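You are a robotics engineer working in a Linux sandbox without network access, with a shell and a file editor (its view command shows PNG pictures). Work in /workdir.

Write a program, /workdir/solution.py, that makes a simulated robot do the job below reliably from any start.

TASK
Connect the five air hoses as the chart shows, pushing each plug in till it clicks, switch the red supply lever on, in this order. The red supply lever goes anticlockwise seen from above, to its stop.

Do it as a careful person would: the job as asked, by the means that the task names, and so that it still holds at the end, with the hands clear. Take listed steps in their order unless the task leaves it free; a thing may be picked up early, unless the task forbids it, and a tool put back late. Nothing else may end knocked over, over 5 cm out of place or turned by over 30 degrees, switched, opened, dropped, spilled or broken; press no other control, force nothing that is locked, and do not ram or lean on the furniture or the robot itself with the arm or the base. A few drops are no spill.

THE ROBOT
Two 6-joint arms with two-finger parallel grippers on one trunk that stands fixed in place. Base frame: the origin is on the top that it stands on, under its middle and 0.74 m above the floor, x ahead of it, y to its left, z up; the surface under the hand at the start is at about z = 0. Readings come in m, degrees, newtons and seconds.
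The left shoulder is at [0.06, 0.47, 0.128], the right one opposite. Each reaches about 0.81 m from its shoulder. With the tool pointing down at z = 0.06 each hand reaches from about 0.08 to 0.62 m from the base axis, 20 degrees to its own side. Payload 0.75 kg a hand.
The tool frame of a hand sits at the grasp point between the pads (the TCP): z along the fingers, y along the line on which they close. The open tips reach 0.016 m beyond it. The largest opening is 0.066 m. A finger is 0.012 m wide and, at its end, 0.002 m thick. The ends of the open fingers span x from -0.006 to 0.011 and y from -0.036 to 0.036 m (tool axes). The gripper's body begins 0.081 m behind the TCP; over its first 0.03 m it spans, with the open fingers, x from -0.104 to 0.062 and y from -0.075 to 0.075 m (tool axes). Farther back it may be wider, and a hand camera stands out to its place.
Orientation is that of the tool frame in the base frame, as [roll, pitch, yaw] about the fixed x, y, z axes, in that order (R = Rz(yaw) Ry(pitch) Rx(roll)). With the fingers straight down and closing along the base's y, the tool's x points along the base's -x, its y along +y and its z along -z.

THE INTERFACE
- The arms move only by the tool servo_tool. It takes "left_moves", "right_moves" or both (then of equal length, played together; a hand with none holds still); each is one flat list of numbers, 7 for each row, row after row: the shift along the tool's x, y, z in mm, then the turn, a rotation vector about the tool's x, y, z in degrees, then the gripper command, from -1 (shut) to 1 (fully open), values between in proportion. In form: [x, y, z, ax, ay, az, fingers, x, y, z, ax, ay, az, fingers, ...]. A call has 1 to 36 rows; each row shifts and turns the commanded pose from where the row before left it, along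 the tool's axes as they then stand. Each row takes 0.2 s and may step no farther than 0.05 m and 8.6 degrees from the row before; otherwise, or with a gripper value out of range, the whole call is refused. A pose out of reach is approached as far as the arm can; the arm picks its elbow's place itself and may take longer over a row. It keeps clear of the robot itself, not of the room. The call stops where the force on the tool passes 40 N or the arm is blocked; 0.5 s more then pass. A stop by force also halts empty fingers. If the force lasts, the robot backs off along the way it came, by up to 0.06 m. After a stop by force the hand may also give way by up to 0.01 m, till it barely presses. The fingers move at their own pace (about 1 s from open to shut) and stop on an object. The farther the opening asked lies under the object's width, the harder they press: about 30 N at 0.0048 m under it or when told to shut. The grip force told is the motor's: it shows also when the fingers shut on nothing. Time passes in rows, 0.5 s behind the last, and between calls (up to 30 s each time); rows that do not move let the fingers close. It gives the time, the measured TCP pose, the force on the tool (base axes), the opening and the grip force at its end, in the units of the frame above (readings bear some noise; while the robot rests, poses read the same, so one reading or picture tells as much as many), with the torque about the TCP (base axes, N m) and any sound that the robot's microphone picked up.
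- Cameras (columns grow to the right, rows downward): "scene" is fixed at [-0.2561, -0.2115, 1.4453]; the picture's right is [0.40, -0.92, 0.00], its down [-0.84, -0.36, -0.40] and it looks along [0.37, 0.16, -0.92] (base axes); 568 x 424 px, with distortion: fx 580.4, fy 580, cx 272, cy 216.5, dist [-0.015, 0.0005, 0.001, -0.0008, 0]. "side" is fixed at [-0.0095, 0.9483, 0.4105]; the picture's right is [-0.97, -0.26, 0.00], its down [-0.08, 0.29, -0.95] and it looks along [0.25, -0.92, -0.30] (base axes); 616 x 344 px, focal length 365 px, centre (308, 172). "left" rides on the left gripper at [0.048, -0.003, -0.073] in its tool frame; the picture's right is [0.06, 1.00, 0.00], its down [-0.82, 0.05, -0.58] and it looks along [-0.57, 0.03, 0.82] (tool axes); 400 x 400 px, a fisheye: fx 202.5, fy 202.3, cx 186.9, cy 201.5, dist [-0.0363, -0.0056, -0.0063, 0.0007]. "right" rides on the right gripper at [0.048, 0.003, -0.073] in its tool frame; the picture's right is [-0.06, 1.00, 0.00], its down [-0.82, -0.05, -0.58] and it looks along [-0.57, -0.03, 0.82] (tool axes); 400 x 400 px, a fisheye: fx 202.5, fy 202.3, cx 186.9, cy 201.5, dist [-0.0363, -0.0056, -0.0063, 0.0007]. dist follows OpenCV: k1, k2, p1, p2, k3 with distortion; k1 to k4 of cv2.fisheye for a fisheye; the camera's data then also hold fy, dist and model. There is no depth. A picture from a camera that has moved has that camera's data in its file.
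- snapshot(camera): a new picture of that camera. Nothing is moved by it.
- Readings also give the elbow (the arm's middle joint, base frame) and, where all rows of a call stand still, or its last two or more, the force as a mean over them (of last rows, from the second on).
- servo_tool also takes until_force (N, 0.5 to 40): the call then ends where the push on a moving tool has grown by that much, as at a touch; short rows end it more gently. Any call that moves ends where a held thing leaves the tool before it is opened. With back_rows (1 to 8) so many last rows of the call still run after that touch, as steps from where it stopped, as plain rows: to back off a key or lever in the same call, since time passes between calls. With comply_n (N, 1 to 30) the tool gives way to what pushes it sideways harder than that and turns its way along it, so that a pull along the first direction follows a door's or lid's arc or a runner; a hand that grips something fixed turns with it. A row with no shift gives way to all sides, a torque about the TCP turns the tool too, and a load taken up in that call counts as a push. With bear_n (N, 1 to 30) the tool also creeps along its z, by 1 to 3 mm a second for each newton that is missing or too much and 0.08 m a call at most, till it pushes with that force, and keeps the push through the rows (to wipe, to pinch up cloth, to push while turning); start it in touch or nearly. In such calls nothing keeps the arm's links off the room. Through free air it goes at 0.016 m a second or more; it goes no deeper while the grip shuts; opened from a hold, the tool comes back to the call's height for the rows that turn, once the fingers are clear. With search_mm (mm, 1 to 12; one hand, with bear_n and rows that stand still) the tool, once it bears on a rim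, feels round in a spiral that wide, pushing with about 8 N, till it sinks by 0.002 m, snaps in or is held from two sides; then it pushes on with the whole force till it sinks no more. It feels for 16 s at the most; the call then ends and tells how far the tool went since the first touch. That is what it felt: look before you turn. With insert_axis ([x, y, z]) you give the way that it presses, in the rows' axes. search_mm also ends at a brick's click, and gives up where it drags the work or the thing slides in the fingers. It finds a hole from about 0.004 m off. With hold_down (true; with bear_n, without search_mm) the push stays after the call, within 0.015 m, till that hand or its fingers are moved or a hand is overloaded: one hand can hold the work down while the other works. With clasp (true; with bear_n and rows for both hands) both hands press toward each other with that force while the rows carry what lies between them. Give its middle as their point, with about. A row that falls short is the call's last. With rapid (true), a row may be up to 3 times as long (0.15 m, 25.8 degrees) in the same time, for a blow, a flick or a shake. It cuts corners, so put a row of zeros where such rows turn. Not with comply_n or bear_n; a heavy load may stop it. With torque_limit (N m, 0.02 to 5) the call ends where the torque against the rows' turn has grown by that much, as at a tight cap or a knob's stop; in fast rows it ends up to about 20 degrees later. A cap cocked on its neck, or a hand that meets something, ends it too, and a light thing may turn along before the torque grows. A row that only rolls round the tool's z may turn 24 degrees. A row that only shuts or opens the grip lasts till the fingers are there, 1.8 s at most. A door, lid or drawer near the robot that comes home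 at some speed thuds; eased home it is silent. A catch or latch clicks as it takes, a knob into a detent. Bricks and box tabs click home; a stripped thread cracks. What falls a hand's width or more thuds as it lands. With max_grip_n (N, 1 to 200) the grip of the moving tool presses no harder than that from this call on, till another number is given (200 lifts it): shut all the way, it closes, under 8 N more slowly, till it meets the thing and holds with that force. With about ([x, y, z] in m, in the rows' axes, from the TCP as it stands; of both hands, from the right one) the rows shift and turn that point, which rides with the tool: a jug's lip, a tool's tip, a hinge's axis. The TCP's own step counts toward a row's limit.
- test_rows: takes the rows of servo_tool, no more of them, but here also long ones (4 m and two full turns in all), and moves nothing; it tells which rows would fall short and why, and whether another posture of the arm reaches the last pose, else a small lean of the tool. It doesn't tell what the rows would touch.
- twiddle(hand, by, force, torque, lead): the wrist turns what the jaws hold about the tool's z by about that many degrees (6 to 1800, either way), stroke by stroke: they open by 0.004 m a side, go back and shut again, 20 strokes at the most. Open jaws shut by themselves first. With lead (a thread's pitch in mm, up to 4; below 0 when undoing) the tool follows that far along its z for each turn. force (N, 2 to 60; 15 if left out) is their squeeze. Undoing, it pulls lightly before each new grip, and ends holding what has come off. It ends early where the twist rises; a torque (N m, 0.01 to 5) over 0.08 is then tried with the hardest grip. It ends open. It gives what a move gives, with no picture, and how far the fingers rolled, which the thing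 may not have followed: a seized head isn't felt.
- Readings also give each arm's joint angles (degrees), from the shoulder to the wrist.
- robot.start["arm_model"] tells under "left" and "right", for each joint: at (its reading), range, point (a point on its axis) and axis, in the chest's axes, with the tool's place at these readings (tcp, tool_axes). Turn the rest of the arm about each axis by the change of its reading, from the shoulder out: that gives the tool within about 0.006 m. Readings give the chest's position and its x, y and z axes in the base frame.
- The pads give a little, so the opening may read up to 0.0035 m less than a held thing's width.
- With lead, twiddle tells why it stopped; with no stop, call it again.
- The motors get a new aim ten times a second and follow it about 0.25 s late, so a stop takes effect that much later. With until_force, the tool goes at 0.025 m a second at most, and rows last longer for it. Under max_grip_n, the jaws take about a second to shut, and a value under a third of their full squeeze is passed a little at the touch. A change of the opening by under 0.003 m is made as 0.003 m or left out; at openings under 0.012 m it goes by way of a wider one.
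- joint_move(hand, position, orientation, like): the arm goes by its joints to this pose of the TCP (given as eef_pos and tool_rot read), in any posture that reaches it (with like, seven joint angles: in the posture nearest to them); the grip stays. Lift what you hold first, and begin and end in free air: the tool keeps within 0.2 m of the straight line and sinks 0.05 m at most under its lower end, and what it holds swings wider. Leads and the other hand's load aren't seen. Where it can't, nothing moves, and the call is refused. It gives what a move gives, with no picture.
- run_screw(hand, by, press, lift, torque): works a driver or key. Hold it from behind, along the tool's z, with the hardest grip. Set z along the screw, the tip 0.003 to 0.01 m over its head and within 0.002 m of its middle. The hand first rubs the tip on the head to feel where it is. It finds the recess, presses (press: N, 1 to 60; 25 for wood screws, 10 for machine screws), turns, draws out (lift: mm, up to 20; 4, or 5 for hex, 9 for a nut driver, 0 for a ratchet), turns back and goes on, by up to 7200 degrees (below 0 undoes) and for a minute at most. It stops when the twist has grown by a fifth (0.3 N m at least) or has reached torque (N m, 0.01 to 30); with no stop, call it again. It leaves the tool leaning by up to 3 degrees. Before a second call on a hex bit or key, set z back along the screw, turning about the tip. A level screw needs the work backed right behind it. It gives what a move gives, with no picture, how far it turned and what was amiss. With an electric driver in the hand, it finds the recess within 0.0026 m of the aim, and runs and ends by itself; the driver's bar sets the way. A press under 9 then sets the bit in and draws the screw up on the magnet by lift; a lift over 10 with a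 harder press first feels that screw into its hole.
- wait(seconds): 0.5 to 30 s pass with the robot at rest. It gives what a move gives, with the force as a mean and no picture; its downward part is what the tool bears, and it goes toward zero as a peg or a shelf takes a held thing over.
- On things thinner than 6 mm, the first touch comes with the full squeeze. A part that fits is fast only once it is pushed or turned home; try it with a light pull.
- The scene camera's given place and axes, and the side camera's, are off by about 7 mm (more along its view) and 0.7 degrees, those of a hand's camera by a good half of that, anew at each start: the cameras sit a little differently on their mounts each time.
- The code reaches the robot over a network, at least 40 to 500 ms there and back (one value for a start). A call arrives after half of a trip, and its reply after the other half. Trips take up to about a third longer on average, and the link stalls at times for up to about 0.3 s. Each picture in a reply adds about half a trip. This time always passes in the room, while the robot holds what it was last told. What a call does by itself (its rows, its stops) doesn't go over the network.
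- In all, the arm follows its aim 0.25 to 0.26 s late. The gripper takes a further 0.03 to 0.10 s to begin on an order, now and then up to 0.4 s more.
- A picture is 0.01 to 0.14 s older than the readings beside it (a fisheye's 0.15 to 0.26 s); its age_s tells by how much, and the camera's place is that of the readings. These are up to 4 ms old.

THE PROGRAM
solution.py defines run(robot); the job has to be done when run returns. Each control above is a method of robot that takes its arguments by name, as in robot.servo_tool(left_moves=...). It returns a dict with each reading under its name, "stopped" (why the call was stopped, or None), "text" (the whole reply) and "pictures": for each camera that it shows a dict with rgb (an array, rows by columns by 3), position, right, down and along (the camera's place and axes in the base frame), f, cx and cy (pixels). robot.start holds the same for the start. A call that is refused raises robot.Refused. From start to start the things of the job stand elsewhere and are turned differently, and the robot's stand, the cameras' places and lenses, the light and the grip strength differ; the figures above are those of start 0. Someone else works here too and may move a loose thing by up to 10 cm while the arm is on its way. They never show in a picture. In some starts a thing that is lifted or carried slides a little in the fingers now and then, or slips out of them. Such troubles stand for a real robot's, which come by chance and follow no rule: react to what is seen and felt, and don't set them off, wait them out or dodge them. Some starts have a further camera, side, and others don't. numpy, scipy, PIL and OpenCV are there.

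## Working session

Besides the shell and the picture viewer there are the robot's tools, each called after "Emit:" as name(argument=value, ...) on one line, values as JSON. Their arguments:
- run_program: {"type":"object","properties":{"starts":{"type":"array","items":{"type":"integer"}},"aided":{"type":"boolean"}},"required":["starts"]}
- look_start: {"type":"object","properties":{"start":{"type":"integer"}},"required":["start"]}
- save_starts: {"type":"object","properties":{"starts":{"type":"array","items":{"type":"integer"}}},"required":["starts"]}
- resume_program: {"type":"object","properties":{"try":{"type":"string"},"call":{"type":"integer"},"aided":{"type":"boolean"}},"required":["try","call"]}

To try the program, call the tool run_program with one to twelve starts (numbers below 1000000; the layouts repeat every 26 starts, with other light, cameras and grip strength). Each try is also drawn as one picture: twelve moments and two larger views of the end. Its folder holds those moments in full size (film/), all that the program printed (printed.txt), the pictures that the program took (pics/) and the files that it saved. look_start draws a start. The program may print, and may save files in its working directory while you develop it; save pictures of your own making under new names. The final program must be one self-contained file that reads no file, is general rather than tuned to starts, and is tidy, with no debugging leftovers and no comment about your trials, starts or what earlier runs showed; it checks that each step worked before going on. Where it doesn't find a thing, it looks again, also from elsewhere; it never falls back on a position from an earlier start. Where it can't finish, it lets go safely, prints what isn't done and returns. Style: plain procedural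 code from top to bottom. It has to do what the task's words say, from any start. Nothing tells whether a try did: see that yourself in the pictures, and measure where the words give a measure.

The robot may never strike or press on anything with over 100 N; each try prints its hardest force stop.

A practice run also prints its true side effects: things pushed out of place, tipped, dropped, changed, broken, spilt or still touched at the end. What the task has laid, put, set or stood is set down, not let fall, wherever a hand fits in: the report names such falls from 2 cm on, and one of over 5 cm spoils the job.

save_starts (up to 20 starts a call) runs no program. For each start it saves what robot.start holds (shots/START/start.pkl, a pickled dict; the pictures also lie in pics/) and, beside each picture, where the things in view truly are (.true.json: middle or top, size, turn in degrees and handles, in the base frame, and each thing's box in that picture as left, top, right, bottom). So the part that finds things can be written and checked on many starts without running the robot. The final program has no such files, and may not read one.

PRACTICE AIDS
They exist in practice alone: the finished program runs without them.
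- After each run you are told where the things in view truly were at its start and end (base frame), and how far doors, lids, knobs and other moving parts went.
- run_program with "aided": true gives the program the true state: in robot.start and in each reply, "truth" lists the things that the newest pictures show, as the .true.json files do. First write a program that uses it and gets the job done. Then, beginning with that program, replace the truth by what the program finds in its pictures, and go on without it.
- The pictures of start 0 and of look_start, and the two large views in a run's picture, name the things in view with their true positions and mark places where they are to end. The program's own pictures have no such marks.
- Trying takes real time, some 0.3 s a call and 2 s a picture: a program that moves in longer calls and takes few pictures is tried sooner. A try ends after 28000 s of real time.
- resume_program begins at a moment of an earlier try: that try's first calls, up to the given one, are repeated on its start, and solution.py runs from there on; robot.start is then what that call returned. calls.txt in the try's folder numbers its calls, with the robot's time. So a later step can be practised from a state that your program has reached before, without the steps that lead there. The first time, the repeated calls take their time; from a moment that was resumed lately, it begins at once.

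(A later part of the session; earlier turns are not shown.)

```bash
cd /workdir; cat src/40_plan.py
```

```text
# ---------------------------------------------------------------- planning a grasp

HAND_BODY = np.array([[x, y, z] for x in (-0.104, -0.05, 0.0, 0.062) for y in (-0.075, -0.03, 0.03, 0.075)
                      for z in (-0.081, -0.14)] + [[x, y, -0.064] for x in (0.03, 0.07) for y in (-0.022, 0.022)])


def seated_box(port):
    """Round a seated plug and the stiff first stretch of its hose."""
    low = np.array([PORT_X + COLLAR_END - BODY_HALF - 0.012, PORT_Y[port] - BODY_RADIUS, PORT_Z - BODY_RADIUS])
    return low, np.array([PORT_X, PORT_Y[port] + BODY_RADIUS, PORT_Z + BODY_RADIUS])


def room_for_hand(job, place, angles, opening):
    """How near the hand comes to the rail, the plugs seated in it, the wall and the robot's feet."""
    points = np.vstack([finger_points(opening, -1), finger_points(opening, 1), HAND_BODY])
    points = place + points @ tool_axes(angles).T
    boxes = np.array(list(RAIL_BOXES) + [seated_box(port) for port in job.seated])
    local = to_rail(job.rail, points)[:, None]
    beyond = np.maximum(boxes[:, 0] - local, local - boxes[:, 1])
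    rail = (np.linalg.norm(np.maximum(beyond, 0), axis=2) + np.minimum(beyond.max(2), 0)).min()
    feet = min(np.maximum(np.linalg.norm(points[:, :2] - middle, axis=1) - radius, points[:, 2] - top).min()
               for middle, radius, top in robot_posts(job))
    return min(rail, feet - 0.008, points[:, 1].min() - WALL_Y)


def grip_place(place, angles):
    """Where the tool stands when it holds a plug lying there, the lower fingertip just off the bench."""
    axes = tool_axes(angles)
    height = TIP_GAP - (FINGER_ENDS @ axes[2]).min()
    along = (LYING_Z - height - axes[2, 0] * GRIP_X) / axes[2, 2]
    return np.r_[place[:2], LYING_Z] - axes @ [GRIP_X, 0, along]


def seating_lean(job, arm, port, pitch, spare=0.02):
    """The least lean with which this arm reaches the port holding a plug at this pitch, or None."""
    place = port_place(job.rail, port) - 0.013 * heading(job.rail[2]) + 0.009 * UP
    for lean in (0, 5, 10, 15):
        angles = (job.rail[2], -lean * arm.side, pitch)
        if reach_left(arm, place, angles) > spare:
            return angles[1]
    return None


def clutter_cost(plug, opening, skew):
    """How much of other things the fingers would land on or sweep in."""
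    local = NEAR_PLUG @ attitude(skew)
    x, y = np.abs(local[..., 0]), np.abs(local[..., 1])
    swept = (x < 0.011) & (y < opening / 2 + 0.004)
    brushed = (x < 0.014) & (y < opening / 2 + 0.009) & (plug.clutter > 2)
    return plug.clutter[swept | brushed].sum() / 40


def hose_end(job, colour, port):
    """1 for the port of a hose's left end, -1 for that of its right one."""
    return 1 if port == min(job.wiring[colour]) else -1


def bent_yaw(job, yaw, end):
    """A plug's heading, counted so that turning it to the rail's bends the hose into a plain U."""
    return job.rail[2] + 110 * end + wrapped(yaw - job.rail[2] - 110 * end)


def grasps(job, arm, plug, port=None):
    """This arm's best way to take the plug for each way round the wrist can turn, cheapest first.

    With a port, only the one that can seat the plug there.
    """
    if np.linalg.norm((plug.place - arm.shoulder)[:2]) > 0.67:
        return []
    if port is None:
        yaws, leans = wrapped(plug.yaw) + np.array([0, -180, 180, -360, 360]), (0, -12, 12, -24, 24)
        pitches = {pitch: 0 for pitch in (10, 0, -15, 20)}
    else:
        yaws, leans = [bent_yaw(job, plug.yaw, hose_end(job, plug.colour, port))], (0, -12, 12)
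        pitches = {pitch: seating_lean(job, arm, port, pitch) for pitch in (10, 0, 20)}
    ways = []
    for skew, opening in product((0, -10, 10, -20, 20), (0.038, 0.031, 0.026)):
        if opening > 0.024 + 0.0006 * abs(skew):
            fingers = (skew / 15) ** 2 + (0.038 - opening) ** 2 / 0.00015 + clutter_cost(plug, opening, skew)
            ways += [(fingers + abs(pitch - 10) / 25 + abs(later) / 15 + (lean / 12) ** 2, skew, lean, pitch, opening)
                     for lean in leans for pitch, later in pitches.items() if later is not None]
    found = []
    for yaw in [yaw for yaw in yaws if abs(yaw - bearing(plug.place - arm.shoulder)) < 200]:
        best, reaches = Record(cost=np.inf), {}
        for cost, skew, lean, pitch, opening in sorted(ways):
            if cost > best.cost:
                break
            angles = (yaw + skew, lean, pitch)
            if angles not in reaches:
                place = grip_place(plug.place, angles)
                reaches[angles] = place, min(reach_left(arm, place + up * UP, angles) for up in (0, 0.05))
            place, reach = reaches[angles]
            room = room_for_hand(job, place, angles, opening) if reach > 0.004 else 0
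            cost += max(0.008 - room, 0) * 200 + max(0.02 - reach, 0) * 40 + trouble(job, plug, angles)
            if room > 0.002 and cost < best.cost:
                best = Record(cost=cost, arm=arm, plug=plug, angles=np.array(angles), place=place, opening=opening,
                              reversed=abs(wrapped(yaw - plug.yaw)) > 90)
        found += [best] if best.cost < np.inf else []
    return sorted(found, key=lambda grasp: grasp.cost)


def trouble(job, plug, angles):
    """What speaks against a grasp because ones like it have failed."""
    return sum(1.8 + 2.5 * np.exp(-(np.linalg.norm(angles - tried) / 12) ** 2) for colour, place, tried in job.failures
               if colour == plug.colour and np.linalg.norm(place - plug.place) < 0.025)


# ---------------------------------------------------------------- foreseeing how the hoses will lie
# Seen from above, a hose is a line of complex numbers x + iy from the middle of one plug to that of the other.

def flat(place):
    return place[0] + 1j * place[1]


def phasor(yaw):
    return np.exp(1j * np.radians(yaw))


def on_rail(job, points):
    return (points - flat(job.rail)) * phasor(-job.rail[2])


def ramp(value, low, high):
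    return np.clip((value - low) / (high - low), 0, 1)


def free_ports(job, colour):
    return [port for port in job.wiring[colour] if port not in job.seated]


def seated_end(job, port):
    colour = next(colour for colour, ports in job.wiring.items() if port in ports)
    return Record(colour=colour, place=port_place(job.rail, port) - BODY_HALF * heading(job.rail[2]), yaw=job.rail[2])


def anchor_of(job, colour):
    """The pose of the hose's one seated plug, or None."""
    return next((seated_end(job, port) for port in job.wiring[colour] if port in job.seated), None)


def other_end(job, plug):
    """The pose of the other plug on this one's hose; a guess where it has not been seen."""
    mates = [other for other in job.plugs if other.colour == plug.colour and other is not plug]
    guess = Record(place=plug.place - LINE_LENGTH * heading(plug.yaw), yaw=plug.yaw + 180)
    return anchor_of(job, plug.colour) or (mates + [guess])[0]


def hose_lines(starts, end):
    """The lines from plugs with these poses to the other end of their hose."""
    t, last = np.linspace(0, 1, LINKS + 1), flat(end.place)
    first, way = np.array([[flat(start.place), phasor(start.yaw)] for start in starts]).T[..., None]
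    bulge = LINE_LENGTH + 1.1 * np.maximum(LINE_LENGTH - np.abs(last - first), 0)
    return first + (last - first) * t * t * (3 - 2 * t) + bulge * t * (t - 1) * ((1 - t) * way + t * phasor(end.yaw))


def end_yaw(lines):
    """The heading of the plug at the start of each line."""
    return np.angle(lines[..., 0] - lines[..., 1], deg=True)


def dragged(job, lines, places, turns):
    """The lines after their first plugs have been carried to these places and turned by so much on the way.

    Each link follows the one before it as far as the hose bends. Also gives the tracks of the trailing plugs.
    """
    lines = lines * np.ones((len(places), 1))
    start, end, yaw, tracks = on_rail(job, lines[:, 0]), on_rail(job, places), end_yaw(lines), []
    for t in np.linspace(0, 1, 17)[1:]:
        x = (start + (end - start) * t).real
        x += ramp(min(t, 1 - t), 0, 0.3) * (np.abs((end - start).imag) > 0.06) * np.minimum(LANE_X + 0.03 - x, 0)
        before, way = lines + 0.7 * np.gradient(lines, axis=1), -phasor(yaw + turns * ramp(t, 0, 0.85))
        lines[:, 0] = flat(job.rail) + (x + 1j * (start + (end - start) * ramp(t, 0, 0.7)).imag) * phasor(job.rail[2])
        for link, limit in enumerate(np.linspace(9, 55, LINKS)):
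            bend = np.angle((before[:, link + 1] - lines[:, link]) / way, deg=True)
            way = way * phasor(0.28 * bend + 0.72 * np.clip(bend, -limit, limit))
            lines[:, link + 1] = lines[:, link] + way * LINE_LENGTH / LINKS
        tracks.append(lines[:, -1].copy())
    return lines, np.transpose(tracks)


def plugged(job, colour, lines, port):
    """The lines after their first plugs have gone into this port, the trailing plugs' tracks, and the turns made."""
    turns = job.rail[2] - bent_yaw(job, end_yaw(lines), hose_end(job, colour, port))
    return *dragged(job, lines, np.full(len(lines), flat(seated_end(job, port).place)), turns), turns


def loop_line(job, colour):
    left, right = (seated_end(job, port) for port in sorted(job.wiring[colour]))
    return hose_lines([left], right)[0]


def inside_loop(job, colour, points):
    """How far the points lie within the loop that this hose makes once it is connected; negative outside."""
    line = loop_line(job, colour)
    return ((np.asarray(points)[..., None] - line[:-1]) * phasor(-np.angle(np.diff(line), deg=True))).imag.min(-1)


def near_loops(job, points, margin):
    """From 0 for points that far outside all connected hoses' loops to 1 for those in one or on its edge."""
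    inside = [inside_loop(job, colour, points) for colour in COLOURS if not free_ports(job, colour)]
    return ramp(np.max(inside, 0), -margin, -margin / 2) if inside else np.zeros(np.shape(points))


def gap_between(paths, line):
    """How near each of these paths comes to a line."""
    points = np.interp(np.linspace(0, LINKS, 3 * LINKS + 1), range(LINKS + 1), line)
    return np.abs(paths[..., None] - points).min((-1, -2))


def note_lines(job):
    job.lines = {plug.colour: hose_lines([plug], other_end(job, plug))[0] for plug in job.plugs}


# ---------------------------------------------------------------- choosing what to do next
# Costs are counted so that picking a plug up once more than needed costs EXTRA_MOVE.

def awkwardness(job, colour, lines, port):
    """What it costs before the first plug of each line can go into the port."""
    places, excess = lines[:, 0], np.inf
    yaws = bent_yaw(job, end_yaw(lines), hose_end(job, colour, port))
    for arm in job.servers[port]:
        offset = places - flat(arm.shoulder)
        excess = np.minimum(excess, np.maximum(np.abs(np.abs(offset) - 0.38) - 0.16, 0) / 0.07
                            + np.maximum(np.abs(yaws - np.angle(offset, deg=True)) - 150, 0) / 40)
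    cornered = (ramp(np.abs(places), 0.12, 0.06) + ramp(on_rail(job, places).real - PORT_X, -0.075, -0.025)
                + near_loops(job, places, 0.03) / 2)
    return EXTRA_MOVE * (np.minimum(excess + cornered, 1) + 0.15 * excess + cornered)


def at_rail_foot(job, port, points, far):
    """Whether the points are so near this port that a plug seated there would be in the way of the hand."""
    offset = on_rail(job, points)
    return (offset.real > PORT_X - far) & (np.abs(offset.imag - PORT_Y[port]) < far - 0.03)


def aftermath(job, colour, lines, port):
    """What is left to do for a loose hose after the first plug of each line has gone into the port.

    Also gives the trailing plugs' tracks.
    """
    after, tracks, turns = plugged(job, colour, lines, port)
    last, end = next(other for other in job.wiring[colour] if other != port), hose_end(job, colour, port)
    return (1.5 * awkwardness(job, colour, after[:, ::-1], last) + 5 * at_rail_foot(job, port, after[:, -1], 0.13)
            + np.maximum(np.abs(end * turns + 80) - 90, 0) / 12), tracks


def prospects(job, colour, lines):
    """What it costs beyond the plain moves to connect a hose that lies along each line, its first plug loose."""
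    ports = free_ports(job, colour)
    if len(ports) == 1:
        return 1.5 * awkwardness(job, colour, lines, ports[0])
    return np.min([awkwardness(job, colour, way, port) + aftermath(job, colour, way, port)[0]
                   for way in (lines, lines[:, ::-1]) for port in ports], 0)


def covering_cost(job, colour, other, lines):
    """What speaks against connecting one hose while another lies loose along each of these lines."""
    (left, right), inside = sorted(job.wiring[colour]), inside_loop(job, colour, lines)
    hose = 12 * ramp(inside.max(1), -0.03, 0.0)
    plugs = 6 * ramp(inside[:, [0, -1]], -0.055, -0.025).sum(1)
    at_foot = 4 * np.any([at_rail_foot(job, port, lines[:, [0, -1]], 0.1) for port in (left, right)], (0, 2))
    stiff = PORT_Y[left] - PORT_Y[right] > 0.7 * HOSE_LENGTH
    return hose + plugs + at_foot + 8 * (stiff and any(left < port < right for port in free_ports(job, other)))


def hindrances(job):
    """For each ordered pair of loose hoses, what speaks against connecting the first before the second."""
    return {(colour, other): covering_cost(job, colour, other, job.lines[other][None])[0]
            + 4 * ((colour, other) in job.riders) for colour, other in permutations(job.lines, 2)}


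def hindrance_of(table, colour):
    return sum(cost for (first, _), cost in table.items() if first == colour)


def sweeping_cost(job, colour, tracks):
    """What speaks against a trailing plug's tracks: it catches on the hoses that it is drawn across."""
    moving = np.abs(tracks - tracks[:, :1]) > 0.02
    loose = sum(ramp(gap_between(np.where(moving, tracks, np.inf), line), 0.025, 0.012)
                for other, line in job.lines.items() if other != colour)
    return 3 * loose + 4 * (moving * near_loops(job, tracks, 0.02)).max(1)


def winding_cost(job, plug, places):
    """What speaks against carrying the plug to each place: crossing a hose that lies on its own winds it round that."""
    cost = np.zeros(len(places))
    for rider in [rider for colour, rider in job.riders if colour == plug.colour]:
        line = job.lines[rider] if rider in job.lines else loop_line(job, rider)
        local = (line - flat(plug.place)) / (places - flat(plug.place) + 1e-9)[:, None]
        first, link = local[:, :-1], np.diff(local)
        meets = (first - link * first.imag / (link.imag + 1e-9)).real
        cost += 10 * ((first.imag * (first + link).imag < 0) & (meets > 0) & (meets < 1)).any(1)
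    return cost


def leaving_cost(job, plug, lines, focus):
    """What it costs to go on after the plug has been moved so that its hose is left along each of these lines.

    Either this hose is connected next, or another one whose way has been cleared.
    """
    colour, places, table = plug.colour, lines[:, 0], hindrances(job)
    left, before = (prospects(job, colour, state) for state in (lines, job.lines[colour][None]))
    going_on = left + (hindrance_of(table, colour) if not focus or colour in focus else np.inf)
    cost = (8 * litter_at(job, places) + 6 * near_loops(job, places, 0.04) + 6 * ramp(np.abs(lines).min(1), 0.08, 0.04)
            + 2 * np.abs(places - flat(plug.place)))
    for other, line in job.lines.items():
        if other != colour:
            across = ramp(gap_between(lines, line), 0.03, 0.015)
            change = covering_cost(job, other, colour, lines) + 4 * across - table[other, colour]
            cleared = 3 + 0.5 * (hindrance_of(table, other) + change) + np.maximum(left - before, 0)
            going_on = np.where((change < -2) & (not focus or other in focus), np.minimum(going_on, cleared), going_on)
            cost += (2 * across + 0.2 * np.maximum(change, change / 4)
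                     + 4 * ramp(np.abs(places[:, None] - line[[0, -1]]), 0.06, 0.025).sum(1))
    in_the_open = (places.real > 0.02) & (on_rail(job, places).real < PORT_X - 0.07)
    return np.where(in_the_open & (np.abs(places - flat(plug.place)) > 0.02), cost + going_on, np.inf)


def resting_places(job, plug, focus):
    """Where the plug could be laid down with its hose at ease, and what each place costs: cheapest first."""
    anchor, far_end, spots = anchor_of(job, plug.colour), other_end(job, plug), []
    if anchor is None:
        ahead, across = np.arange(0.05, job.rail[0] + PORT_X - 0.1, 0.03), np.arange(-0.39, 0.43, 0.04)
        for x, y, bend in product(ahead, across, (0, -35, 35)):
            place = np.array([x, y, LYING_Z])
            spots.append(Record(place=place, yaw=plug.yaw + wrapped(bearing(place - far_end.place) + bend - plug.yaw),
                                cost=abs(bend) / 70 + 30 * max(HOSE_LENGTH - np.linalg.norm(place - far_end.place), 0)))
        lines, tracks = dragged(job, hose_lines([plug], far_end), np.array([flat(spot.place) for spot in spots]),
                                np.array([spot.yaw - plug.yaw for spot in spots]))
        costs = (leaving_cost(job, plug, lines, focus) + sweeping_cost(job, plug.colour, tracks)
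                 + 4 * near_loops(job, lines, 0.02).max(1))
    else:
        end = hose_end(job, plug.colour, free_ports(job, plug.colour)[0])
        for arc, chord, bend in product(range(-45, 166, 15), (1.0, 0.85), (0, -25, 25)):
            way = chord * (HOSE_LENGTH + 0.01) * np.sinc(arc / 360) * heading(job.rail[2] + end * (180 - arc / 2))
            place = anchor.place + COLLAR_END * heading(anchor.yaw) + way
            spots.append(Record(place=np.r_[place[:2], LYING_Z], yaw=job.rail[2] + end * (180 - arc) + bend,
                                cost=abs(bend) / 50 + 3 * (1 - chord) + max(arc - 90, 0) / 60))
        costs = leaving_cost(job, plug, hose_lines(spots, anchor), focus)
    for spot, cost in zip(spots, costs + winding_cost(job, plug, np.array([flat(spot.place) for spot in spots]))):
        spot.cost += cost
    return sorted((spot for spot in spots if spot.cost < np.inf), key=lambda spot: spot.cost)


def laying_angles(job, grasp, spot):
    """The tool's angles when it lays the plug on the spot, or None where the arm cannot do that."""
    yaw, ports = grasp.plug.yaw, free_ports(job, grasp.plug.colour)
    if len(ports) == 1:
        yaw = bent_yaw(job, yaw, hose_end(job, grasp.plug.colour, ports[0]))
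    angles = grasp.angles + [spot.yaw - yaw, 0, 0]
    return angles if fits_at(job, grasp.arm, grip_place(spot.place, angles), angles) else None


def fits_at(job, arm, place, angles):
    """Whether the hand can stand there and rise from there."""
    return (min(reach_left(arm, place + up * UP, angles) for up in (0, 0.05)) > 0.004
            and room_for_hand(job, place, angles, 0.03) > 0.012)


def pinned_length(job, plug):
    """How far behind the plug a connected hose lies over its hose, within a hand's width; else zero."""
    return max([point.length for point in plug.hose for colour in point.under
                if point.length < 0.065 and not free_ports(job, colour)] + [0])


def lifting_cost(job, plug):
    """What speaks against lifting the plug: other hoses that would come up with it."""
    snagged = sum(colour == plug.colour and np.linalg.norm(place - plug.place) < 0.04 for colour, place in job.snags)
    return 8.0 * (snagged + bool(pinned_length(job, plug))) + 2.0 * any(point.under for point in plug.hose[:6])


def lever_arm(job, arm, port):
    """How far the port's axis passes from the arm's first joint, which bears most of the push."""
    return abs((port_place(job.rail, port) - arm.shoulder) @ heading(job.rail[2] + 90))


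def seatings(job, plug, focus):
    """Moves that take the plug to a port."""
    ports, line = free_ports(job, plug.colour), hose_lines([plug], other_end(job, plug))
    for port in ports if not focus or plug.colour in focus else []:
        goal = np.array([flat(seated_end(job, port).place)])
        cost = hindrance_of(hindrances(job), plug.colour) + winding_cost(job, plug, goal)[0]
        if len(ports) == 2:
            left, tracks = aftermath(job, plug.colour, line, port)
            cost += (left + sweeping_cost(job, plug.colour, tracks))[0]
        for arm in job.servers[port]:
            weakness = 30 * max(lever_arm(job, arm, port) - 0.45, 0) + job.misses.count((arm.hand, port))
            for grasp in grasps(job, arm, plug, port):
                yield Record(kind='seat', grasp=grasp, port=port, cost=cost + weakness)


def shiftings(job, plug, focus):
    """Moves that lay the plug where it can be taken better, or out of the way of another hose."""
    spots = resting_places(job, plug, focus)
    for arm in job.arms.values():
        near = [spot for spot in spots if np.linalg.norm((spot.place - arm.shoulder)[:2]) < 0.6][:80]
        for grasp in grasps(job, arm, plug) if near else []:
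            spot = next((spot for spot in near if laying_angles(job, grasp, spot) is not None), None)
            if spot:
                yield Record(kind='shift', grasp=grasp, spot=spot, cost=EXTRA_MOVE - 1.5 + spot.cost)


def tuggings(job, plug, focus):
    """Moves that draw the plug out into the open by its hose."""
    anchor, pinned = anchor_of(job, plug.colour), pinned_length(job, plug)
    for pinch in [point for point in plug.hose[1::2] if pinned + 0.025 < point.length < 0.21]:
        pulls, trailing = [], pinch.length - COLLAR_END
        for way, far in product(range(-100, 101, 20), (0.07, 0.11, 0.15)):
            end = pinch.place + far * heading(job.rail[2] + 180 + way)
            back = plug.place - end
            if np.linalg.norm(back) > trailing + 0.04 and (
                    anchor is None or np.linalg.norm(end - anchor.place) < HOSE_LENGTH - pinch.length - 0.035):
                pulls.append(Record(place=end + trailing * unit(back), yaw=bearing(back), by=end - pinch.place,
                                    cost=abs(way) / 100))
        costs = leaving_cost(job, plug, hose_lines(pulls, other_end(job, plug)), focus) if pulls else np.inf
        if np.isinf(costs).all():
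            continue
        costs += [pull.cost + 10 * pinch.length + 8 * near_loops(job, flat(pinch.place), 0.04) for pull in pulls]
        pinch.clutter = clutter_round(pinch.cam, pinch)
        for grasp in [grasp for arm in job.arms.values() for grasp in grasps(job, arm, pinch)[:2]]:
            for i in np.argsort(costs)[:np.isfinite(costs).sum()]:
                if all(fits_at(job, grasp.arm, grasp.place + share * pulls[i].by, grasp.angles) for share in (1, 0.6)):
                    yield Record(kind='tug', grasp=grasp, pull=pulls[i].by, cost=EXTRA_MOVE + 2 + costs[i])
                    break


def moves_for(job, plug, focus):
    """What can be done with this plug: records with a kind, a grasp and a cost, which counts what is left to do.

    While hoses of the focus colours are being finished, other plugs are only moved out of their way.
    """
    lifting, shifting, moves = lifting_cost(job, plug), 1.5 * job.shifts.count(plug.colour), []
    kinds = [] if plug.hidden else [(seatings, lifting), (shiftings, lifting + shifting)]
    for kind, extra in kinds + [(tuggings, 2 + shifting)]:
        for move in kind(job, plug, focus):
            move.plug, move.cost = plug, move.cost + move.grasp.cost + 3 * plug.doubt + extra
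            moves.append(move)
    return moves
```

```bash
cd /workdir; sed -n 1,300p src/50_act.py
```

```text
# ---------------------------------------------------------------- looking for the plugs

def travel(job, arm, place, angles):
    """Go there over the top of everything, and round the arm's own base."""
    place, angles = np.array(place, float), np.array(angles, float)
    legs = []
    if np.linalg.norm((place - arm.place)[:2]) > 0.04 or np.abs(angles - arm.angles).max() > 25:
        start, end = (within_reach(arm, np.r_[at[:2], max(at[2], CRUISE_Z)], held)
                      for at, held in ((arm.place, arm.angles), (place, angles)))
        legs += [(np.r_[arm.place[:2], max(arm.place[2], CARRY_Z)], arm.angles, 0.03), (start, arm.angles, 0.045)]
        near, far = (np.hypot(*(at - arm.shoulder)[:2]) for at in (start, end))
        first, last = (bearing(at - arm.shoulder) for at in (start, end))
        for t, turned in ((0.25, 0.12), (0.5, 0.5), (0.75, 0.88), (1.0, 1.0)):
            at = arm.shoulder + (near + (far - near) * t) * heading(first + (last - first) * t)
            at = np.array([min(at[0], max(start[0], end[0], 0.3)), at[1], start[2] + (end[2] - start[2]) * t])
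            now = arm.angles + (angles - arm.angles) * turned + [(last - first) * (t - turned), 0, 0]
            legs.append((within_reach(arm, at, now), now, 0.045))
    return move(job, arm, *legs, (place, angles, 0.03), rest=2)


def park(job, arm):
    """Take the empty hand to its lookout."""
    arm.opening = FULL_OPENING
    for _ in range(3):
        if np.linalg.norm(arm.place - lookout(arm)) > 0.001 or arm.adrift:
            travel(job, arm, lookout(arm), (0, 0, LOOKOUT_PITCH))
            regain_command(job, arm)


def other_arm(job, arm):
    return job.arms['right' if arm.hand == 'left' else 'left']


def note_plugs(job, cam):
    """Add what a picture shows to what is known of the loose plugs and of the litter of hoses."""
    for plug in find_plugs(job, cam, [colour for colour in COLOURS if free_ports(job, colour)]):
        for colour, place in job.phantoms:
            if colour == plug.colour and np.linalg.norm(place - plug.place) < 0.02:
                plug.doubt, plug.sharpness = plug.doubt + 0.5, plug.sharpness / 3
        job.sightings.append(plug)
    job.litter = np.maximum(job.litter, sample(cam, cam['things'], bench_grid(0.004, LITTER_STEP)))
    job.plugs = []
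    for plug in sorted(job.sightings, key=lambda plug: -plug.sharpness):
        alike = sum(other.colour == plug.colour for other in job.plugs)
        if alike < len(free_ports(job, plug.colour)) and all(
                np.linalg.norm(plug.place - other.place) > (0.028 if other.colour == plug.colour else 0.01)
                for other in job.plugs):
            job.plugs.append(plug)
            plug.hose = max((other.hose for other in job.sightings if other.colour == plug.colour
                             and np.linalg.norm(other.place - plug.place) < 0.015), key=len)


def litter_at(job, points):
    cells = (points - flat(BENCH_CORNER)) / LITTER_STEP
    return map_coordinates(cv2.blur(job.litter, (15, 15)), [cells.real, cells.imag], order=1)


def traced_from(cams, end):
    """Where a hose lies on the bench, followed from one end but counted from the other."""
    trace = max((trace_hose(cam, end) for cam in cams), key=len)
    return [Record(**dict(vars(point), length=HOSE_LENGTH - point.length, yaw=point.yaw + 180))
            for point in trace[::-1] if point.place[2] < 0.015]


def follow_hoses(job, cams):
    """Where a plug or its hose has not been seen well, follow the hose from its other end."""
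    for colour in COLOURS:
        sure = [plug for plug in job.plugs if plug.colour == colour and plug.doubt < 1]
        known = anchor_of(job, colour) or next(iter(sure), None)
        if len(sure) == len(free_ports(job, colour)):
            for plug in [plug for plug in sure if len(plug.hose) < 15]:
                reached = max([point.length for point in plug.hose] + [0])
                plug.hose += [point for point in traced_from(cams, other_end(job, plug)) if point.length > reached]
        elif known and (hose := traced_from(cams, known)) and hose[0].length < 0.19:
            place = hose[0].place + (hose[0].length - COLLAR_END) * heading(hose[0].yaw)
            guess = Record(colour=colour, place=np.r_[place[:2], LYING_Z], yaw=wrapped(hose[0].yaw), hose=hose,
                           doubt=1, hidden=True)
            job.plugs = [plug for plug in job.plugs if plug.colour != colour] + sure + [guess]


def note_riders(job):
    """Pairs of colours of which the second lies across the first. A plug that only hides a hose does not count."""
    job.riders = {(plug.colour, colour) for plug in job.plugs for point in plug.hose for colour in point.under
                  if all(other.colour != colour or np.linalg.norm(point.place - other.place) > 0.025
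                         for other in job.plugs)}


def look_round(job, last):
    """Find the loose plugs, from as many places as it takes. last is the arm that is still out over the bench."""
    job.sightings, job.litter, cams = [], np.zeros(bench_grid(0, LITTER_STEP).shape[:2]), []
    views = [(last, (0.2, 0.08, 0.22), -20), (last, None, 0), (other_arm(job, last), None, 0)]
    extra = [((0.2, 0.08, 0.22), 70), ((0.29, 0.3, 0.2), 90), ((0.12, 0.17, 0.17), -100), ((0.27, 0.12, 0.17), -90),
             ((0.3, 0.42, 0.2), 0)]
    views += [(arm, place, yaw) for place, yaw in extra for arm in (other_arm(job, last), last)]
    for count, (arm, place, yaw) in enumerate(views):
        found = sum(plug.doubt < (0.5 if count < 7 else 1) for plug in job.plugs)
        if count >= 3 and found + len(job.seated) == len(PORT_Y):
            break
        if place is None:
            park(job, arm)
        else:
            park(job, other_arm(job, arm))
            arm.opening, angles = FULL_OPENING, (yaw * arm.side, 0, LOOKOUT_PITCH)
            place = np.array(place) * [1, arm.side, 1]
            place[0] = min(place[0], job.rail[0] - 0.1)
            travel(job, arm, within_reach(arm, place, angles), angles)
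        cams.append(snapshot(job, arm))
        note_plugs(job, cams[-1])
    follow_hoses(job, cams)
    note_riders(job)
    print('  look', count, ' '.join('%s(%.2f,%.2f,%d)%s' % (p.colour[:3], *p.place[:2], p.yaw, '?' * bool(p.doubt >= 0.5) + 'H' * p.hidden) for p in job.plugs), job.riders or '')  #dev


def look_closer(job, grasp):
    """The plug as seen from just above it, following it if it has been moved; None if it is gone."""
    arm, plug = grasp.arm, grasp.plug
    park(job, other_arm(job, arm))
    arm.opening = FULL_OPENING
    for height in (HOVER_Z, 0.17):
        place = np.r_[grasp.place[:2], height]
        if room_for_hand(job, place, grasp.angles, FULL_OPENING) < 0.012:
            place[2] = max(place[2], 0.125)
        travel(job, arm, within_reach(arm, place, grasp.angles), grasp.angles)
        mates = [other.place for other in job.plugs if other.colour == plug.colour and other is not plug]
        seen = [other for other in find_plugs(job, snapshot(job, arm), [plug.colour])
                if np.linalg.norm(other.place - plug.place) < (0.03 if height == HOVER_Z else 0.13)
                and all(np.linalg.norm(other.place - place) > 0.02 for place in mates)]
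        if seen:
            closest = min(seen, key=lambda other: np.linalg.norm(other.place - plug.place))
            closest.close = arm if np.linalg.norm(closest.place - plug.place) < 0.03 else None
            return closest
    return None


def best_move(job, focus):
    """The cheapest move, its plug checked from close by; None where there is nothing to be done."""
    note_lines(job)
    moves, latest = [move for plug in job.plugs for move in moves_for(job, plug, focus)], None
    for patience in range(8):
        if not any(not focus or move.plug.colour in focus and move.cost < 45 for move in moves):
            break
        best = min(moves, key=lambda move: move.cost - (1 + patience) * (move.plug is latest))
        plug = best.plug
        if best.kind == 'tug' or plug is latest and plug.close is best.grasp.arm:
            return best
        latest = look_closer(job, best.grasp)
        print('  closer', plug.colour, plug.place[:2].round(3), 'cost %.1f' % best.cost, '->', latest and (latest.place[:2].round(3), round(latest.yaw)))  #dev
        moves = [move for move in moves if move.plug is not plug or not latest and move.kind == 'tug']
        if latest:
            job.plugs = [other for other in job.plugs if other is not plug] + [latest]
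            note_lines(job)
            moves += moves_for(job, latest, focus)
        else:
            job.phantoms.append((plug.colour, plug.place))
    return None


def next_move(job):
    """Hoses tangle least when each is finished before the next is begun."""
    begun = list({plug.colour for plug in job.plugs if len(free_ports(job, plug.colour)) == 1})
    return begun and best_move(job, begun) or best_move(job, [])


# ---------------------------------------------------------------- picking, carrying and laying down

def lowest_tip(arm):
    place, axes = tool_pose(arm)
    ends = FINGER_ENDS + np.sign(FINGER_ENDS) * [0, max(arm.width / 2 - BODY_RADIUS, 0), 0]
    return (place + ends @ axes.T)[:, 2].min()


def way_down(angles):
    """The fingers go down along their own lean."""
    return tool_axes(angles)[:, 2] * [1, 1, 0] * (abs(angles[1]) > 5) - UP


def descend(job, arm, place, angles):
    """Lower the hand to a place at the bench in steps, each making up for how far it trailed the last."""
    lead = np.zeros(3)
    for height, step in ((0.028, 0.015), (0.007, 0.009), (0.0, 0.004)):
        goal = place - way_down(angles) * height
        if not move(job, arm, (goal + lead, angles, step), rest=1, until_force=25):
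            return False
        error = goal - tool_pose(arm)[0]
        lead += np.clip(error, -0.008, 0.008) if height > 0.01 else np.clip(error, -0.002, 0.002)
    if error[2] < -0.0015:
        return move(job, arm, (goal + lead, angles, 0.004), rest=1, until_force=25)
    return True


def rise(job, arm):
    place = arm.place - way_down(arm.angles) * max(CARRY_Z - arm.place[2], 0.02)
    return move(job, arm, (place, arm.angles, 0.015), rest=1)


def holding(arm):
    return 0.0125 < arm.width < 0.0215


def pick(job, grasp):
    """Take the plug from the bench and lift it. Gives what is known of it in the fingers, or None."""
    arm, angles = grasp.arm, grasp.angles
    arm.opening = grasp.opening
    if not travel(job, arm, grasp.place - way_down(angles) * 0.05, angles):
        return None
    reached = descend(job, arm, grasp.place, angles)
    print('   down', mm(tool_pose(arm)[0] - grasp.place), 'gap', mm(lowest_tip(arm)), arm.force, end=' ')  #dev
    if reached and lowest_tip(arm) < 0.0075:
        set_fingers(job, arm, 0.0)
        print('width', mm(arm.width), end=' ')  #dev
        if not holding(arm):
            set_fingers(job, arm, grasp.opening)
    place, axes = tool_pose(arm)
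    depth = (axes.T @ (grasp.plug.place - place))[2]
    backed = arm.place - 0.025 * heading(grasp.plug.yaw) + 0.01 * UP
    if grasp.plug.overhung and arm.opening == 0 and fits_at(job, arm, backed, angles):
        print('back', end=' ')  #dev
        move(job, arm, (backed, angles, 0.008))
    rise(job, arm)
    print('lifted', mm(arm.width))  #dev
    if arm.opening == 0 and holding(arm):
        return Record(arm=arm, colour=grasp.plug.colour, grasp=grasp, caught=False, clicked=False,
                      stem_first=grasp.plug.plain, numbers=np.array([GRIP_X, 0, depth, 0, angles[2], 0]))
    return None


def hose_needed(job, anchor, place, yaw):
    """The length of hose from a seated plug to a plug with this pose."""
    chord = (place + COLLAR_END * heading(yaw) - anchor.place - COLLAR_END * heading(anchor.yaw))[:2]
    bends = np.radians(np.abs([wrapped(bearing(chord) - job.rail[2] - 180), wrapped(bearing(chord) - yaw)]))
    return np.linalg.norm(chord) + BEND_RADIUS * (bends - np.sin(bends)).sum()


def carry(job, held, place, angles):
    """Carry the plug there, out round the front of the hoses that hang from the rail. If it catches, go back."""
    arm, anchor = held.arm, anchor_of(job, held.colour)

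    def clear_of_loops(at):
        height = CARRY_Z + (OVER_LOOPS_Z - CARRY_Z) * near_loops(job, flat(at), 0.04)
        return np.r_[at[:2], height]

    legs = [(clear_of_loops(arm.place), arm.angles, 0.025)]
    start, end = to_rail(job.rail, arm.place), to_rail(job.rail, place)
    for t in np.linspace(0, 1, 8)[1:-1]:
        x, y, _ = start + (end - start) * [t, min(max(t - 0.1, 0) / 0.7, 1), 0]
        now = arm.angles + (angles - arm.angles) * t
        if abs(end[1] - start[1]) > 0.06:
            loops = any(job.seated[port].colour != held.colour for port in job.seated if abs(PORT_Y[port] - y) < 0.12)
            x = min(x, LANE_X + (0.01 if loops else 0.04)) if t < 0.8 else x
        for x in sorted(np.arange(x - 0.1, PORT_X - 0.05, 0.01), key=lambda other: abs(other - x)):
            at = clear_of_loops(from_rail(job.rail, [x, y, 0]))
            yaw = now[0] + 180 * held.grasp.reversed
            if (reach_left(arm, at, now) > 0 and room_for_hand(job, at, now, 0.02) > 0.015
                    and (anchor is None or hose_needed(job, anchor, at, yaw) < HOSE_LENGTH - 0.005)):
                legs.append((at, now, 0.025))
                break
    wary = near_loops(job, flat(legs[0][0]), 0.02) > 0 and all(colour != held.colour for colour, _ in job.snags)
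    options = dict(until_force=30) if wary else {}
    held.caught = not move(job, arm, *legs, (clear_of_loops(place), angles, 0.02), rest=2, **options)
    if held.caught:
        nearest = np.argmin([np.linalg.norm(leg[0] - arm.place) for leg in legs])
        move(job, arm, *legs[nearest::-1], rest=2)
    return holding(arm) and not held.caught


def let_go(job, arm):
    set_fingers(job, arm, 0.028)
    rise(job, arm)


def lay_down(job, held, spots):
    """Set the plug down on the first of these spots that the arm can reach, else where it was taken."""
    arm = held.arm
    ways = ((spot.place, laying_angles(job, held.grasp, spot)) for spot in spots)
    place, angles = next((way for way in ways if way[1] is not None), (held.grasp.plug.place, held.grasp.angles))
    place = grip_place(place, angles)
    above = place - way_down(angles) * (CARRY_Z - place[2])
    if holding(arm) and (held.caught or not carry(job, held, above, angles)):
        place, angles = arm.place + way_down(arm.angles) * (arm.place[2] - place[2]), arm.angles
    if holding(arm):
        descend(job, arm, place, angles)
    let_go(job, arm)


def tug(job, grasp, pull):
    """Pinch a hose and draw it along just above the bench. Tells whether that worked."""
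    arm, angles, drawn = grasp.arm, grasp.angles, False
    above, arm.opening = -way_down(angles) * 0.05, FULL_OPENING
    if room_for_hand(job, grasp.place + above, angles, FULL_OPENING) < 0.012:
        travel(job, arm, within_reach(arm, np.r_[grasp.place[:2], 0.125], angles), angles)
    else:
        travel(job, arm, grasp.place + above, angles)
    offset = hose_offset(job, snapshot(job, arm), grasp.plug)
    print('   hose', None if offset is None else mm(offset), hose_offset.note)  #dev
    if offset is None or room_for_hand(job, grasp.place + offset, angles, grasp.opening) < 0.002:
        return False
    arm.opening, low = grasp.opening, grasp.place + offset - 0.0013 * UP
    if travel(job, arm, low + above, angles) and descend(job, arm, low, angles):
```

```bash
cd /workdir; sed -n 301,545p src/50_act.py; cat src/60_lever.py src/70_main.py
```

```text
        set_fingers(job, arm, 0.0)
        print('   pinch', mm(arm.width), mm(lowest_tip(arm)), arm.force)  #dev
        if 0.0005 < arm.width < 0.007:
            legs = [(arm.place + share * pull + height * UP, angles, 0.01)
                    for share, height in ((0.05, 0.02), (0.2, 0.032), (0.85, 0.032), (1, 0.008))]
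            drawn = move(job, arm, *legs, rest=1, until_force=30)
    let_go(job, arm)
    return drawn


# ---------------------------------------------------------------- seating a plug

def seating_angles(job, held, port):
    """The tool's angles that put the held plug along the port, or None where the hand cannot stand so."""
    yaw, pitch = job.rail[2] - held.numbers[3], held.numbers[4]
    for spare in (0.02, 0.012, 0.003):
        lean = seating_lean(job, held.arm, port, pitch, spare)
        if lean is not None and -16 < pitch < 32:
            return np.array([yaw, lean, pitch])
    return None


def find_mouth(job, cam, port):
    """The middle of the port's mouth, corrected across the line of sight by the picture."""
    expected = port_place(job.rail, port)
    for place, _, _ in find_bores(cam, job.rail, expected, 0.007, 0.007)[:1]:
        sight = unit(place - cam['position'])
        return cam['position'] + sight * (sight @ (expected - cam['position']))
    return None


def likely_offset(misses):
    """Where to aim, from the mouth as it is seen, given where the stem has already met the port's face."""
    spots = plane_grid(np.zeros(3), [0, 1, 0], [0, 0, 1], (-0.004, 0.0041), (-0.004, 0.0041), 0.0005).reshape(-1, 3)
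    odds = 1 / (1 + (spots[:, 1] / 0.0017) ** 2 + (spots[:, 2] / 0.0024) ** 2) ** 3
    for miss in misses:
        odds *= 1 - 0.9 * np.exp(-(np.linalg.norm((spots - miss)[:, 1:], axis=1) / 0.0014) ** 4)
    return spots[((np.linalg.norm(spots[:, None] - spots, axis=2) < 0.0012) @ odds).argmax()]


def pushing_pose(job, held, depth, force, tilt):
    """Where to send the tool so that the stem's tip stands at this depth in the port and pushes with this force.

    The joints are springs, so they are commanded as far beyond as the force bends them.
    """
    arm, axis, axes = held.arm, heading(job.rail[2]), tool_axes(held.angles + [0, 0, tilt])
    tip = axes @ tip_in_tool(held)
    q = inverse(arm, held.aim + depth * axis - tip + held.lead, axes, arm.q)
    torques = forward(arm, q)[2].T @ np.r_[force * axis, np.cross(tip, force * axis)]
    place, axes, _ = forward(arm, q + torques / JOINT_STIFFNESS)
    return place, tool_angles(axes, held.angles)


def steer(job, held, depth, thrusts=((0, 0),), step=0.045):
    """Send the stem's tip to this depth, with these pairs of force and tilt in turn.

    Leaves in held.tip where it has got to: its depth, and how far it is left of the aim and above it.
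    Before the port the hand makes up for how far it trails; in the bore it follows the plug instead.
    """
    arm, rail_axes = held.arm, attitude(job.rail[2])
    through = move(job, arm, *[(*pushing_pose(job, held, depth, *thrust), step) for thrust in thrusts], rest=1)
    held.tip = (stem_tip(held) - held.aim) @ rail_axes
    error, in_free_air = np.clip(held.tip - [depth, 0, 0], -0.004, 0.004), depth < -0.002 or not holding(arm)
    if in_free_air or held.tip[0] < 0.003:
        held.lead = held.lead - rail_axes @ (error * [0.5 * in_free_air, 0.5, 0.5])
    else:
        held.aim = held.aim + rail_axes @ (error * [0, 0.3, 0.3])
    print('   press %.1f %d' % (depth * 1000, max(thrusts)[0] + 0.0), mm(held.tip), mm(held.lead), held.arm.force, mm(held.arm.width), 'SNAP' * ('snap' in job.heard), 'ROCK' * (len(thrusts) > 4))  #dev
    return through and holding(arm)


def line_up(job, held):
    """Bring the stem onto the port's axis a little before it, coming from behind as it will go on."""
    return all(steer(job, held, depth, step=0.006) for depth in (-0.04, -0.032, -0.026, -0.022, -0.019))


def creep_up(job, held):
    """Close in on the port's face in short steps, and once more if the stem arrives off the axis."""
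    for again in range(3):
        if again and not steer(job, held, -0.022, step=0.006):
            return False
        if not all(steer(job, held, depth) for depth in np.arange(-0.0155, -0.002, 0.0025)):
            return False
        if np.linalg.norm(held.tip[1:]) < 0.001:
            break
    return True


def feel_in(job, held):
    """Push the stem in, harder only as long as it gives way. Tells whether it is in the bore."""
    for depth, force, reached in ((-0.0005, 0, -1), (0.002, 0, -1), (0.004, 2, -1), (0.005, 4, 0.0015),
                                  (0.006, 8, 0.003), (0.008, 13, 0.0055)):
        if not steer(job, held, depth, [(force, 0)]) or held.tip[0] < reached:
            return False
    return True


def push_home(job, held):
    """Push in short thrusts, each harder than the last, until the plug clicks. Ends with the force eased off."""
    steady = min(23, STEADY_TORQUE / lever_arm(job, held.arm, held.port))
    rocking = [(steady, tilt) for tilt in (0, 1.5, 3, 1.5, 0, -1.5, -3, -1.5, 0)]
    for thrusts in ([(18, 0)] * 2, [(23, 0)] * 2, rocking, [(28, 0)] * 2, [(32, 0)] * 2):
        if 'snap' not in job.heard and holding(held.arm) and 0.004 < held.tip[0] < PORT_DEPTH + 0.004:
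            steer(job, held, min(held.tip[0] + 0.003, PORT_DEPTH), thrusts + [(13, 0)])
    if 'snap' in job.heard:
        held.clicked = True
        steer(job, held, held.tip[0] + 0.002, [(16, 0)])
    steer(job, held, held.tip[0] - 0.002, step=0.02)


def withdraw(job, held):
    """Draw out a plug that will not click, as a hose may be caught before it. Tells whether it has come out.

    Where that has not helped twice, the plug is left in, to be taken afresh.
    """
    if job.misses.count((held.arm.hand, held.port)) > 1 or not holding(held.arm):
        return False
    print('   WITHDRAW')  #dev
    return steer(job, held, -0.01, step=0.004) and steer(job, held, -0.04, step=0.01)


def seat(job, held, port):
    """Put the held plug into the port. Tells whether it went in; held.clicked tells whether it is home."""
    arm, mouth, misses = held.arm, port_place(job.rail, port), []
    held.port, held.aim, held.lead = port, mouth, np.array([0.002, 0.0, 0.002])
    held.angles, job.heard = seating_angles(job, held, port), ''
    if held.angles is None or not carry(job, held, mouth - 0.08 * heading(job.rail[2]), held.angles):
        return False
    for _ in range(7):
        if not line_up(job, held):
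            break
        cam = snapshot(job, arm)
        seen = see_held_plug(arm, cam, held)
        print('   held', seen, held.note, mm(held.numbers[:3]), held.numbers[3:].round(1), check_truth(job, held))  #dev
        angles = seating_angles(job, held, port)
        if not seen or angles is None:
            break
        change, held.angles = np.abs(angles - held.angles).max(), angles
        if change > 6:
            continue
        found = find_mouth(job, cam, port)
        print('   mouth', None if found is None else mm(found - port_place(job.rail, port)), mm(likely_offset(misses)))  #dev
        mouth = mouth if found is None else found
        held.aim = mouth + attitude(job.rail[2]) @ likely_offset(misses)
        if not creep_up(job, held):
            break
        if not feel_in(job, held):
            misses.append((stem_tip(held) - mouth) @ attitude(job.rail[2]))
            continue
        push_home(job, held)
        if held.clicked or held.tip[0] > 0.008:
            return held.clicked or not withdraw(job, held)
    move(job, arm, (tool_pose(arm)[0] - 0.04 * heading(job.rail[2]), held.angles, 0.01), rest=1)
    return False


# ---------------------------------------------------------------- checking a connection

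def inspect(job, held):
    """How far this plug stands out of its port, seen from just above it; None where the port is empty."""
    arm, angles = held.arm, (job.rail[2], 0, 0)
    park(job, other_arm(job, arm))
    arm.opening = FULL_OPENING
    for aside in (0.0, 0.025, -0.025):
        place = from_rail(job.rail, [PORT_X, PORT_Y[held.port] + aside, 0.115])
        travel(job, arm, within_reach(arm, place, angles), angles)
        out = standing_out(job, snapshot(job, arm), held.port)
        print('   inspect', held.port, None if out is None else mm(out), standing_out.note)  #dev
        if out is not None:
            return out
    return None


def push_again(job, held, out):
    """Take a plug afresh that stands out of its port by so much, and push it home. Tells whether one was there."""
    arm, depth, there = held.arm, max(PORT_DEPTH - out, 0.005), True
    held.numbers = np.array([GRIP_X - 0.002, 0, 0.008, 0, 10, 0])
    held.angles, job.heard = seating_angles(job, held, held.port), ''
    place = held.aim + (depth - 0.016) * heading(job.rail[2]) - tool_axes(held.angles) @ tip_in_tool(held)
    if arm.adrift:
        regain_command(job, arm)
    arm.opening = 0.028
    if travel(job, arm, place + 0.05 * UP, held.angles) and descend(job, arm, place, held.angles):
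        for short in (0.012, 0.009, 0.006, 0.003, 0.0):
            steer(job, held, depth - short)
        set_fingers(job, arm, 0.0)
        print('   again', mm(arm.width))  #dev
        there = holding(arm)
        if there and steer(job, held, depth + 0.002, [(8, 0)]):
            push_home(job, held)
    let_go(job, arm)
    return there


def secure(job, port):
    """See that the plug in this port is home, pushing it again where it is not. Strike it off where it has come out."""
    held = job.seated[port]
    out = inspect(job, held)
    for _ in range(3):
        if out is not None and (out > 0.0022 or not held.clicked):
            out = inspect(job, held) if push_again(job, held, out) else None
    if out is None:
        print('The', job.seated.pop(port).colour, 'hose has come out of', PORT_NAMES[port])
    return out is not None and out < (0.003 if held.clicked else 0.0015)


# ---------------------------------------------------------------- making a move

def firmly_held(held):
    return abs(held.numbers[0] - GRIP_X) < 0.007 and held.numbers[2] < 0.0175


def make_move(job, move):
    """Pick the plug and seat it, or bring it to where it can be taken better."""
    grasp, arm, plug = move.grasp, move.grasp.arm, move.plug
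    failure = (plug.colour, grasp.plug.place, grasp.angles)
    print('%.0f' % job.reply['time'], arm.hand, plug.colour, plug.place[:2].round(3), grasp.angles.round(), grasp.opening, 'grasp %.1f cost %.1f' % (grasp.cost, move.cost), '->', PORT_NAMES[move.port] if move.kind == 'seat' else (move.spot.place[:2].round(3), round(move.spot.yaw)) if move.kind == 'shift' else ('TUG', grasp.place[:2].round(3), move.pull[:2].round(2)), 'PINNED' * bool(pinned_length(job, plug)))  #dev
    if move.kind != 'seat':
        job.shifts.append(plug.colour)
    if move.kind == 'tug':
        park(job, other_arm(job, arm))
        if not tug(job, grasp, move.pull):
            job.failures.append(failure)
        return
    held = pick(job, grasp)
    if held is None:
        job.failures.append(failure)
        let_go(job, arm)
    elif move.kind == 'shift':
        lay_down(job, held, [move.spot])
    elif not see_held_plug(arm, snapshot(job, arm), held):
        print('   not seen', held.note)  #dev
        job.failures.append(failure)
        lay_down(job, held, [])
    elif (firmly_held(held) or len(job.misses) > 3) and seat(job, held, move.port):
        let_go(job, arm)
        held.grasp, job.seated[move.port] = None, held
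        if held.clicked or secure(job, move.port):
            print('The', plug.colour, 'hose has clicked into', PORT_NAMES[move.port])
    else:
        print('   NOT SEATED', mm(held.numbers[:3]))  #dev
        job.misses.append((arm.hand, move.port))
        lay_down(job, held, resting_places(job, plug, [plug.colour]))
    if held and held.caught:
        job.snags.append((plug.colour, plug.place))


# ---------------------------------------------------------------- the lever

LEVER_ANGLES = (0, 0, 25)


def lever_angle(job, cam):
    """How far the lever stands anticlockwise from OFF, or None where it is not seen."""
    red = colour_maps(cam['image'], 3)['red']
    handle = plane_grid([0, 0, LEVER_Z + 0.003], [1, 0, 0], [0, 1, 0],
                        (0.018, LEVER_LENGTH - 0.002), (-0.004, 0.0045), 0.001)
    angles = np.arange(-15, 106)
    handles = [from_rail(job.rail, handle @ attitude(angle - 90).T) for angle in angles]
    cover = np.array([sample(cam, red, points).mean() for points in handles])
    return angles[cover > 0.85 * cover.max()].mean() if cover.max() > 0.5 else None


def look_at_lever(job, arm):
    arm.opening = FULL_OPENING
    for back, aside in ((0.0, 0.0), (0.02, 0.02), (0.02, -0.03)):
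        place, angles = from_rail(job.rail, [-0.03 - back, aside - 0.012, CRUISE_Z]), (job.rail[2], 0, 0)
        travel(job, arm, within_reach(arm, place, angles), angles)
        angle = lever_angle(job, snapshot(job, arm))
        if angle is not None:
            return angle
    raise Unfinished('the supply lever was not found')


def switch_on(job):
    """Push the lever round with the shut fingers until it is felt and seen to stand at its stop."""
    arm = job.arms['left']
    angles = np.array([job.rail[2], 0, 0]) + LEVER_ANGLES

    def behind(angle, gap, height=0.0):
        """The fingertips beside the handle as it stands at this angle."""
        tip = from_rail(job.rail, attitude(angle - 90) @ [0.033, -0.011 - gap, LEVER_Z + 0.001 + height])
        return tip - tool_axes(angles) @ [0.0025, 0, 0.010]

    park(job, other_arm(job, arm))
    angle = look_at_lever(job, arm)
    for _ in range(3):
        arm.opening = 0.0
        travel(job, arm, behind(angle, 0.010, 0.04), angles)
        move(job, arm, (behind(angle, 0.010, 0.02), angles, 0.008), rest=2)
        lead = np.clip(behind(angle, 0.010, 0.02) - tool_pose(arm)[0], -0.008, 0.008) * UP
        move(job, arm, (behind(angle, 0.010) + lead, angles, 0.008), rest=2)
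        print('   lever', angle, mm(tool_pose(arm)[0] - behind(angle, 0.010)))  #dev
        strokes = [(now, 0.003) for now in np.arange(angle, 90, 15)]
        strokes += [(90, past) for past in np.arange(0.005, 0.031, 0.005)]
        for now, past in strokes:
            before = tool_pose(arm)[0]
            through = move(job, arm, (behind(now, -past) + lead, angles, 0.004), rest=1)
            lead += np.clip(behind(now, -past) - tool_pose(arm)[0], -0.002, 0.002) * UP
            print('   ', now, past, mm(tool_pose(arm)[0] - before), arm.force, job.reply.get('heard'))  #dev
            if not through or past > 0.018 and (tool_pose(arm)[0] - before) @ heading(job.rail[2] + 90) < 0.0008:
                break
        move(job, arm, (behind(90, 0.008) + lead, angles, 0.008), (behind(90, 0.008, 0.05), angles, 0.015))
        angle = look_at_lever(job, arm)
        print('   lever now', angle)  #dev
        if angle > 86:
            return
    raise Unfinished('the supply lever is not at its stop')


# ---------------------------------------------------------------- the job

def connect_hoses(job):
    job.servers = [[arm for arm in job.arms.values() if seating_lean(job, arm, port, 10) is not None]
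                   for port in range(len(PORT_Y))]
    last, idle, firm = job.arms['right'], 0, []
    for _ in range(45):
        look_round(job, last)
        move = next_move(job)
        if move:
            make_move(job, move)
            last, idle = move.grasp.arm, 0
        else:
            idle += 1
        if job.popped or idle == 2 or len(job.seated) == len(PORT_Y):
            firm, job.popped = [port for port in sorted(job.seated) if secure(job, port)], False
        if len(job.seated) == len(PORT_Y) or idle == 3:
            break
        if job.reply['time'] > (2600): break  #dev
    checked = firm if len(job.seated) == len(PORT_Y) else job.seated
    missing = ['%s hose to %s' % (colour, PORT_NAMES[port]) for colour in COLOURS for port in job.wiring[colour]
               if port not in checked]
    if missing:
        raise Unfinished('not connected: ' + ', '.join(missing) + '; the supply lever is left off')


def run(robot):
    job = Record(robot=robot, arms={hand: make_arm(robot.start, hand) for hand in HANDS}, heard='', popped=False,
                 rail=None, wiring=None, views=[], marks=[], seated={}, plugs=[],
                 phantoms=[], failures=[], misses=[], shifts=[], snags=[])
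    take_readings(job, robot.start)
    try:
        get_bearings(job)
        survey(job)
        connect_hoses(job)
        switch_on(job)
        print('All five hoses are connected and the supply is on.')
    except Unfinished as reason:
        print('Not done:', reason)
    for arm in job.arms.values():
        park(job, arm)
```

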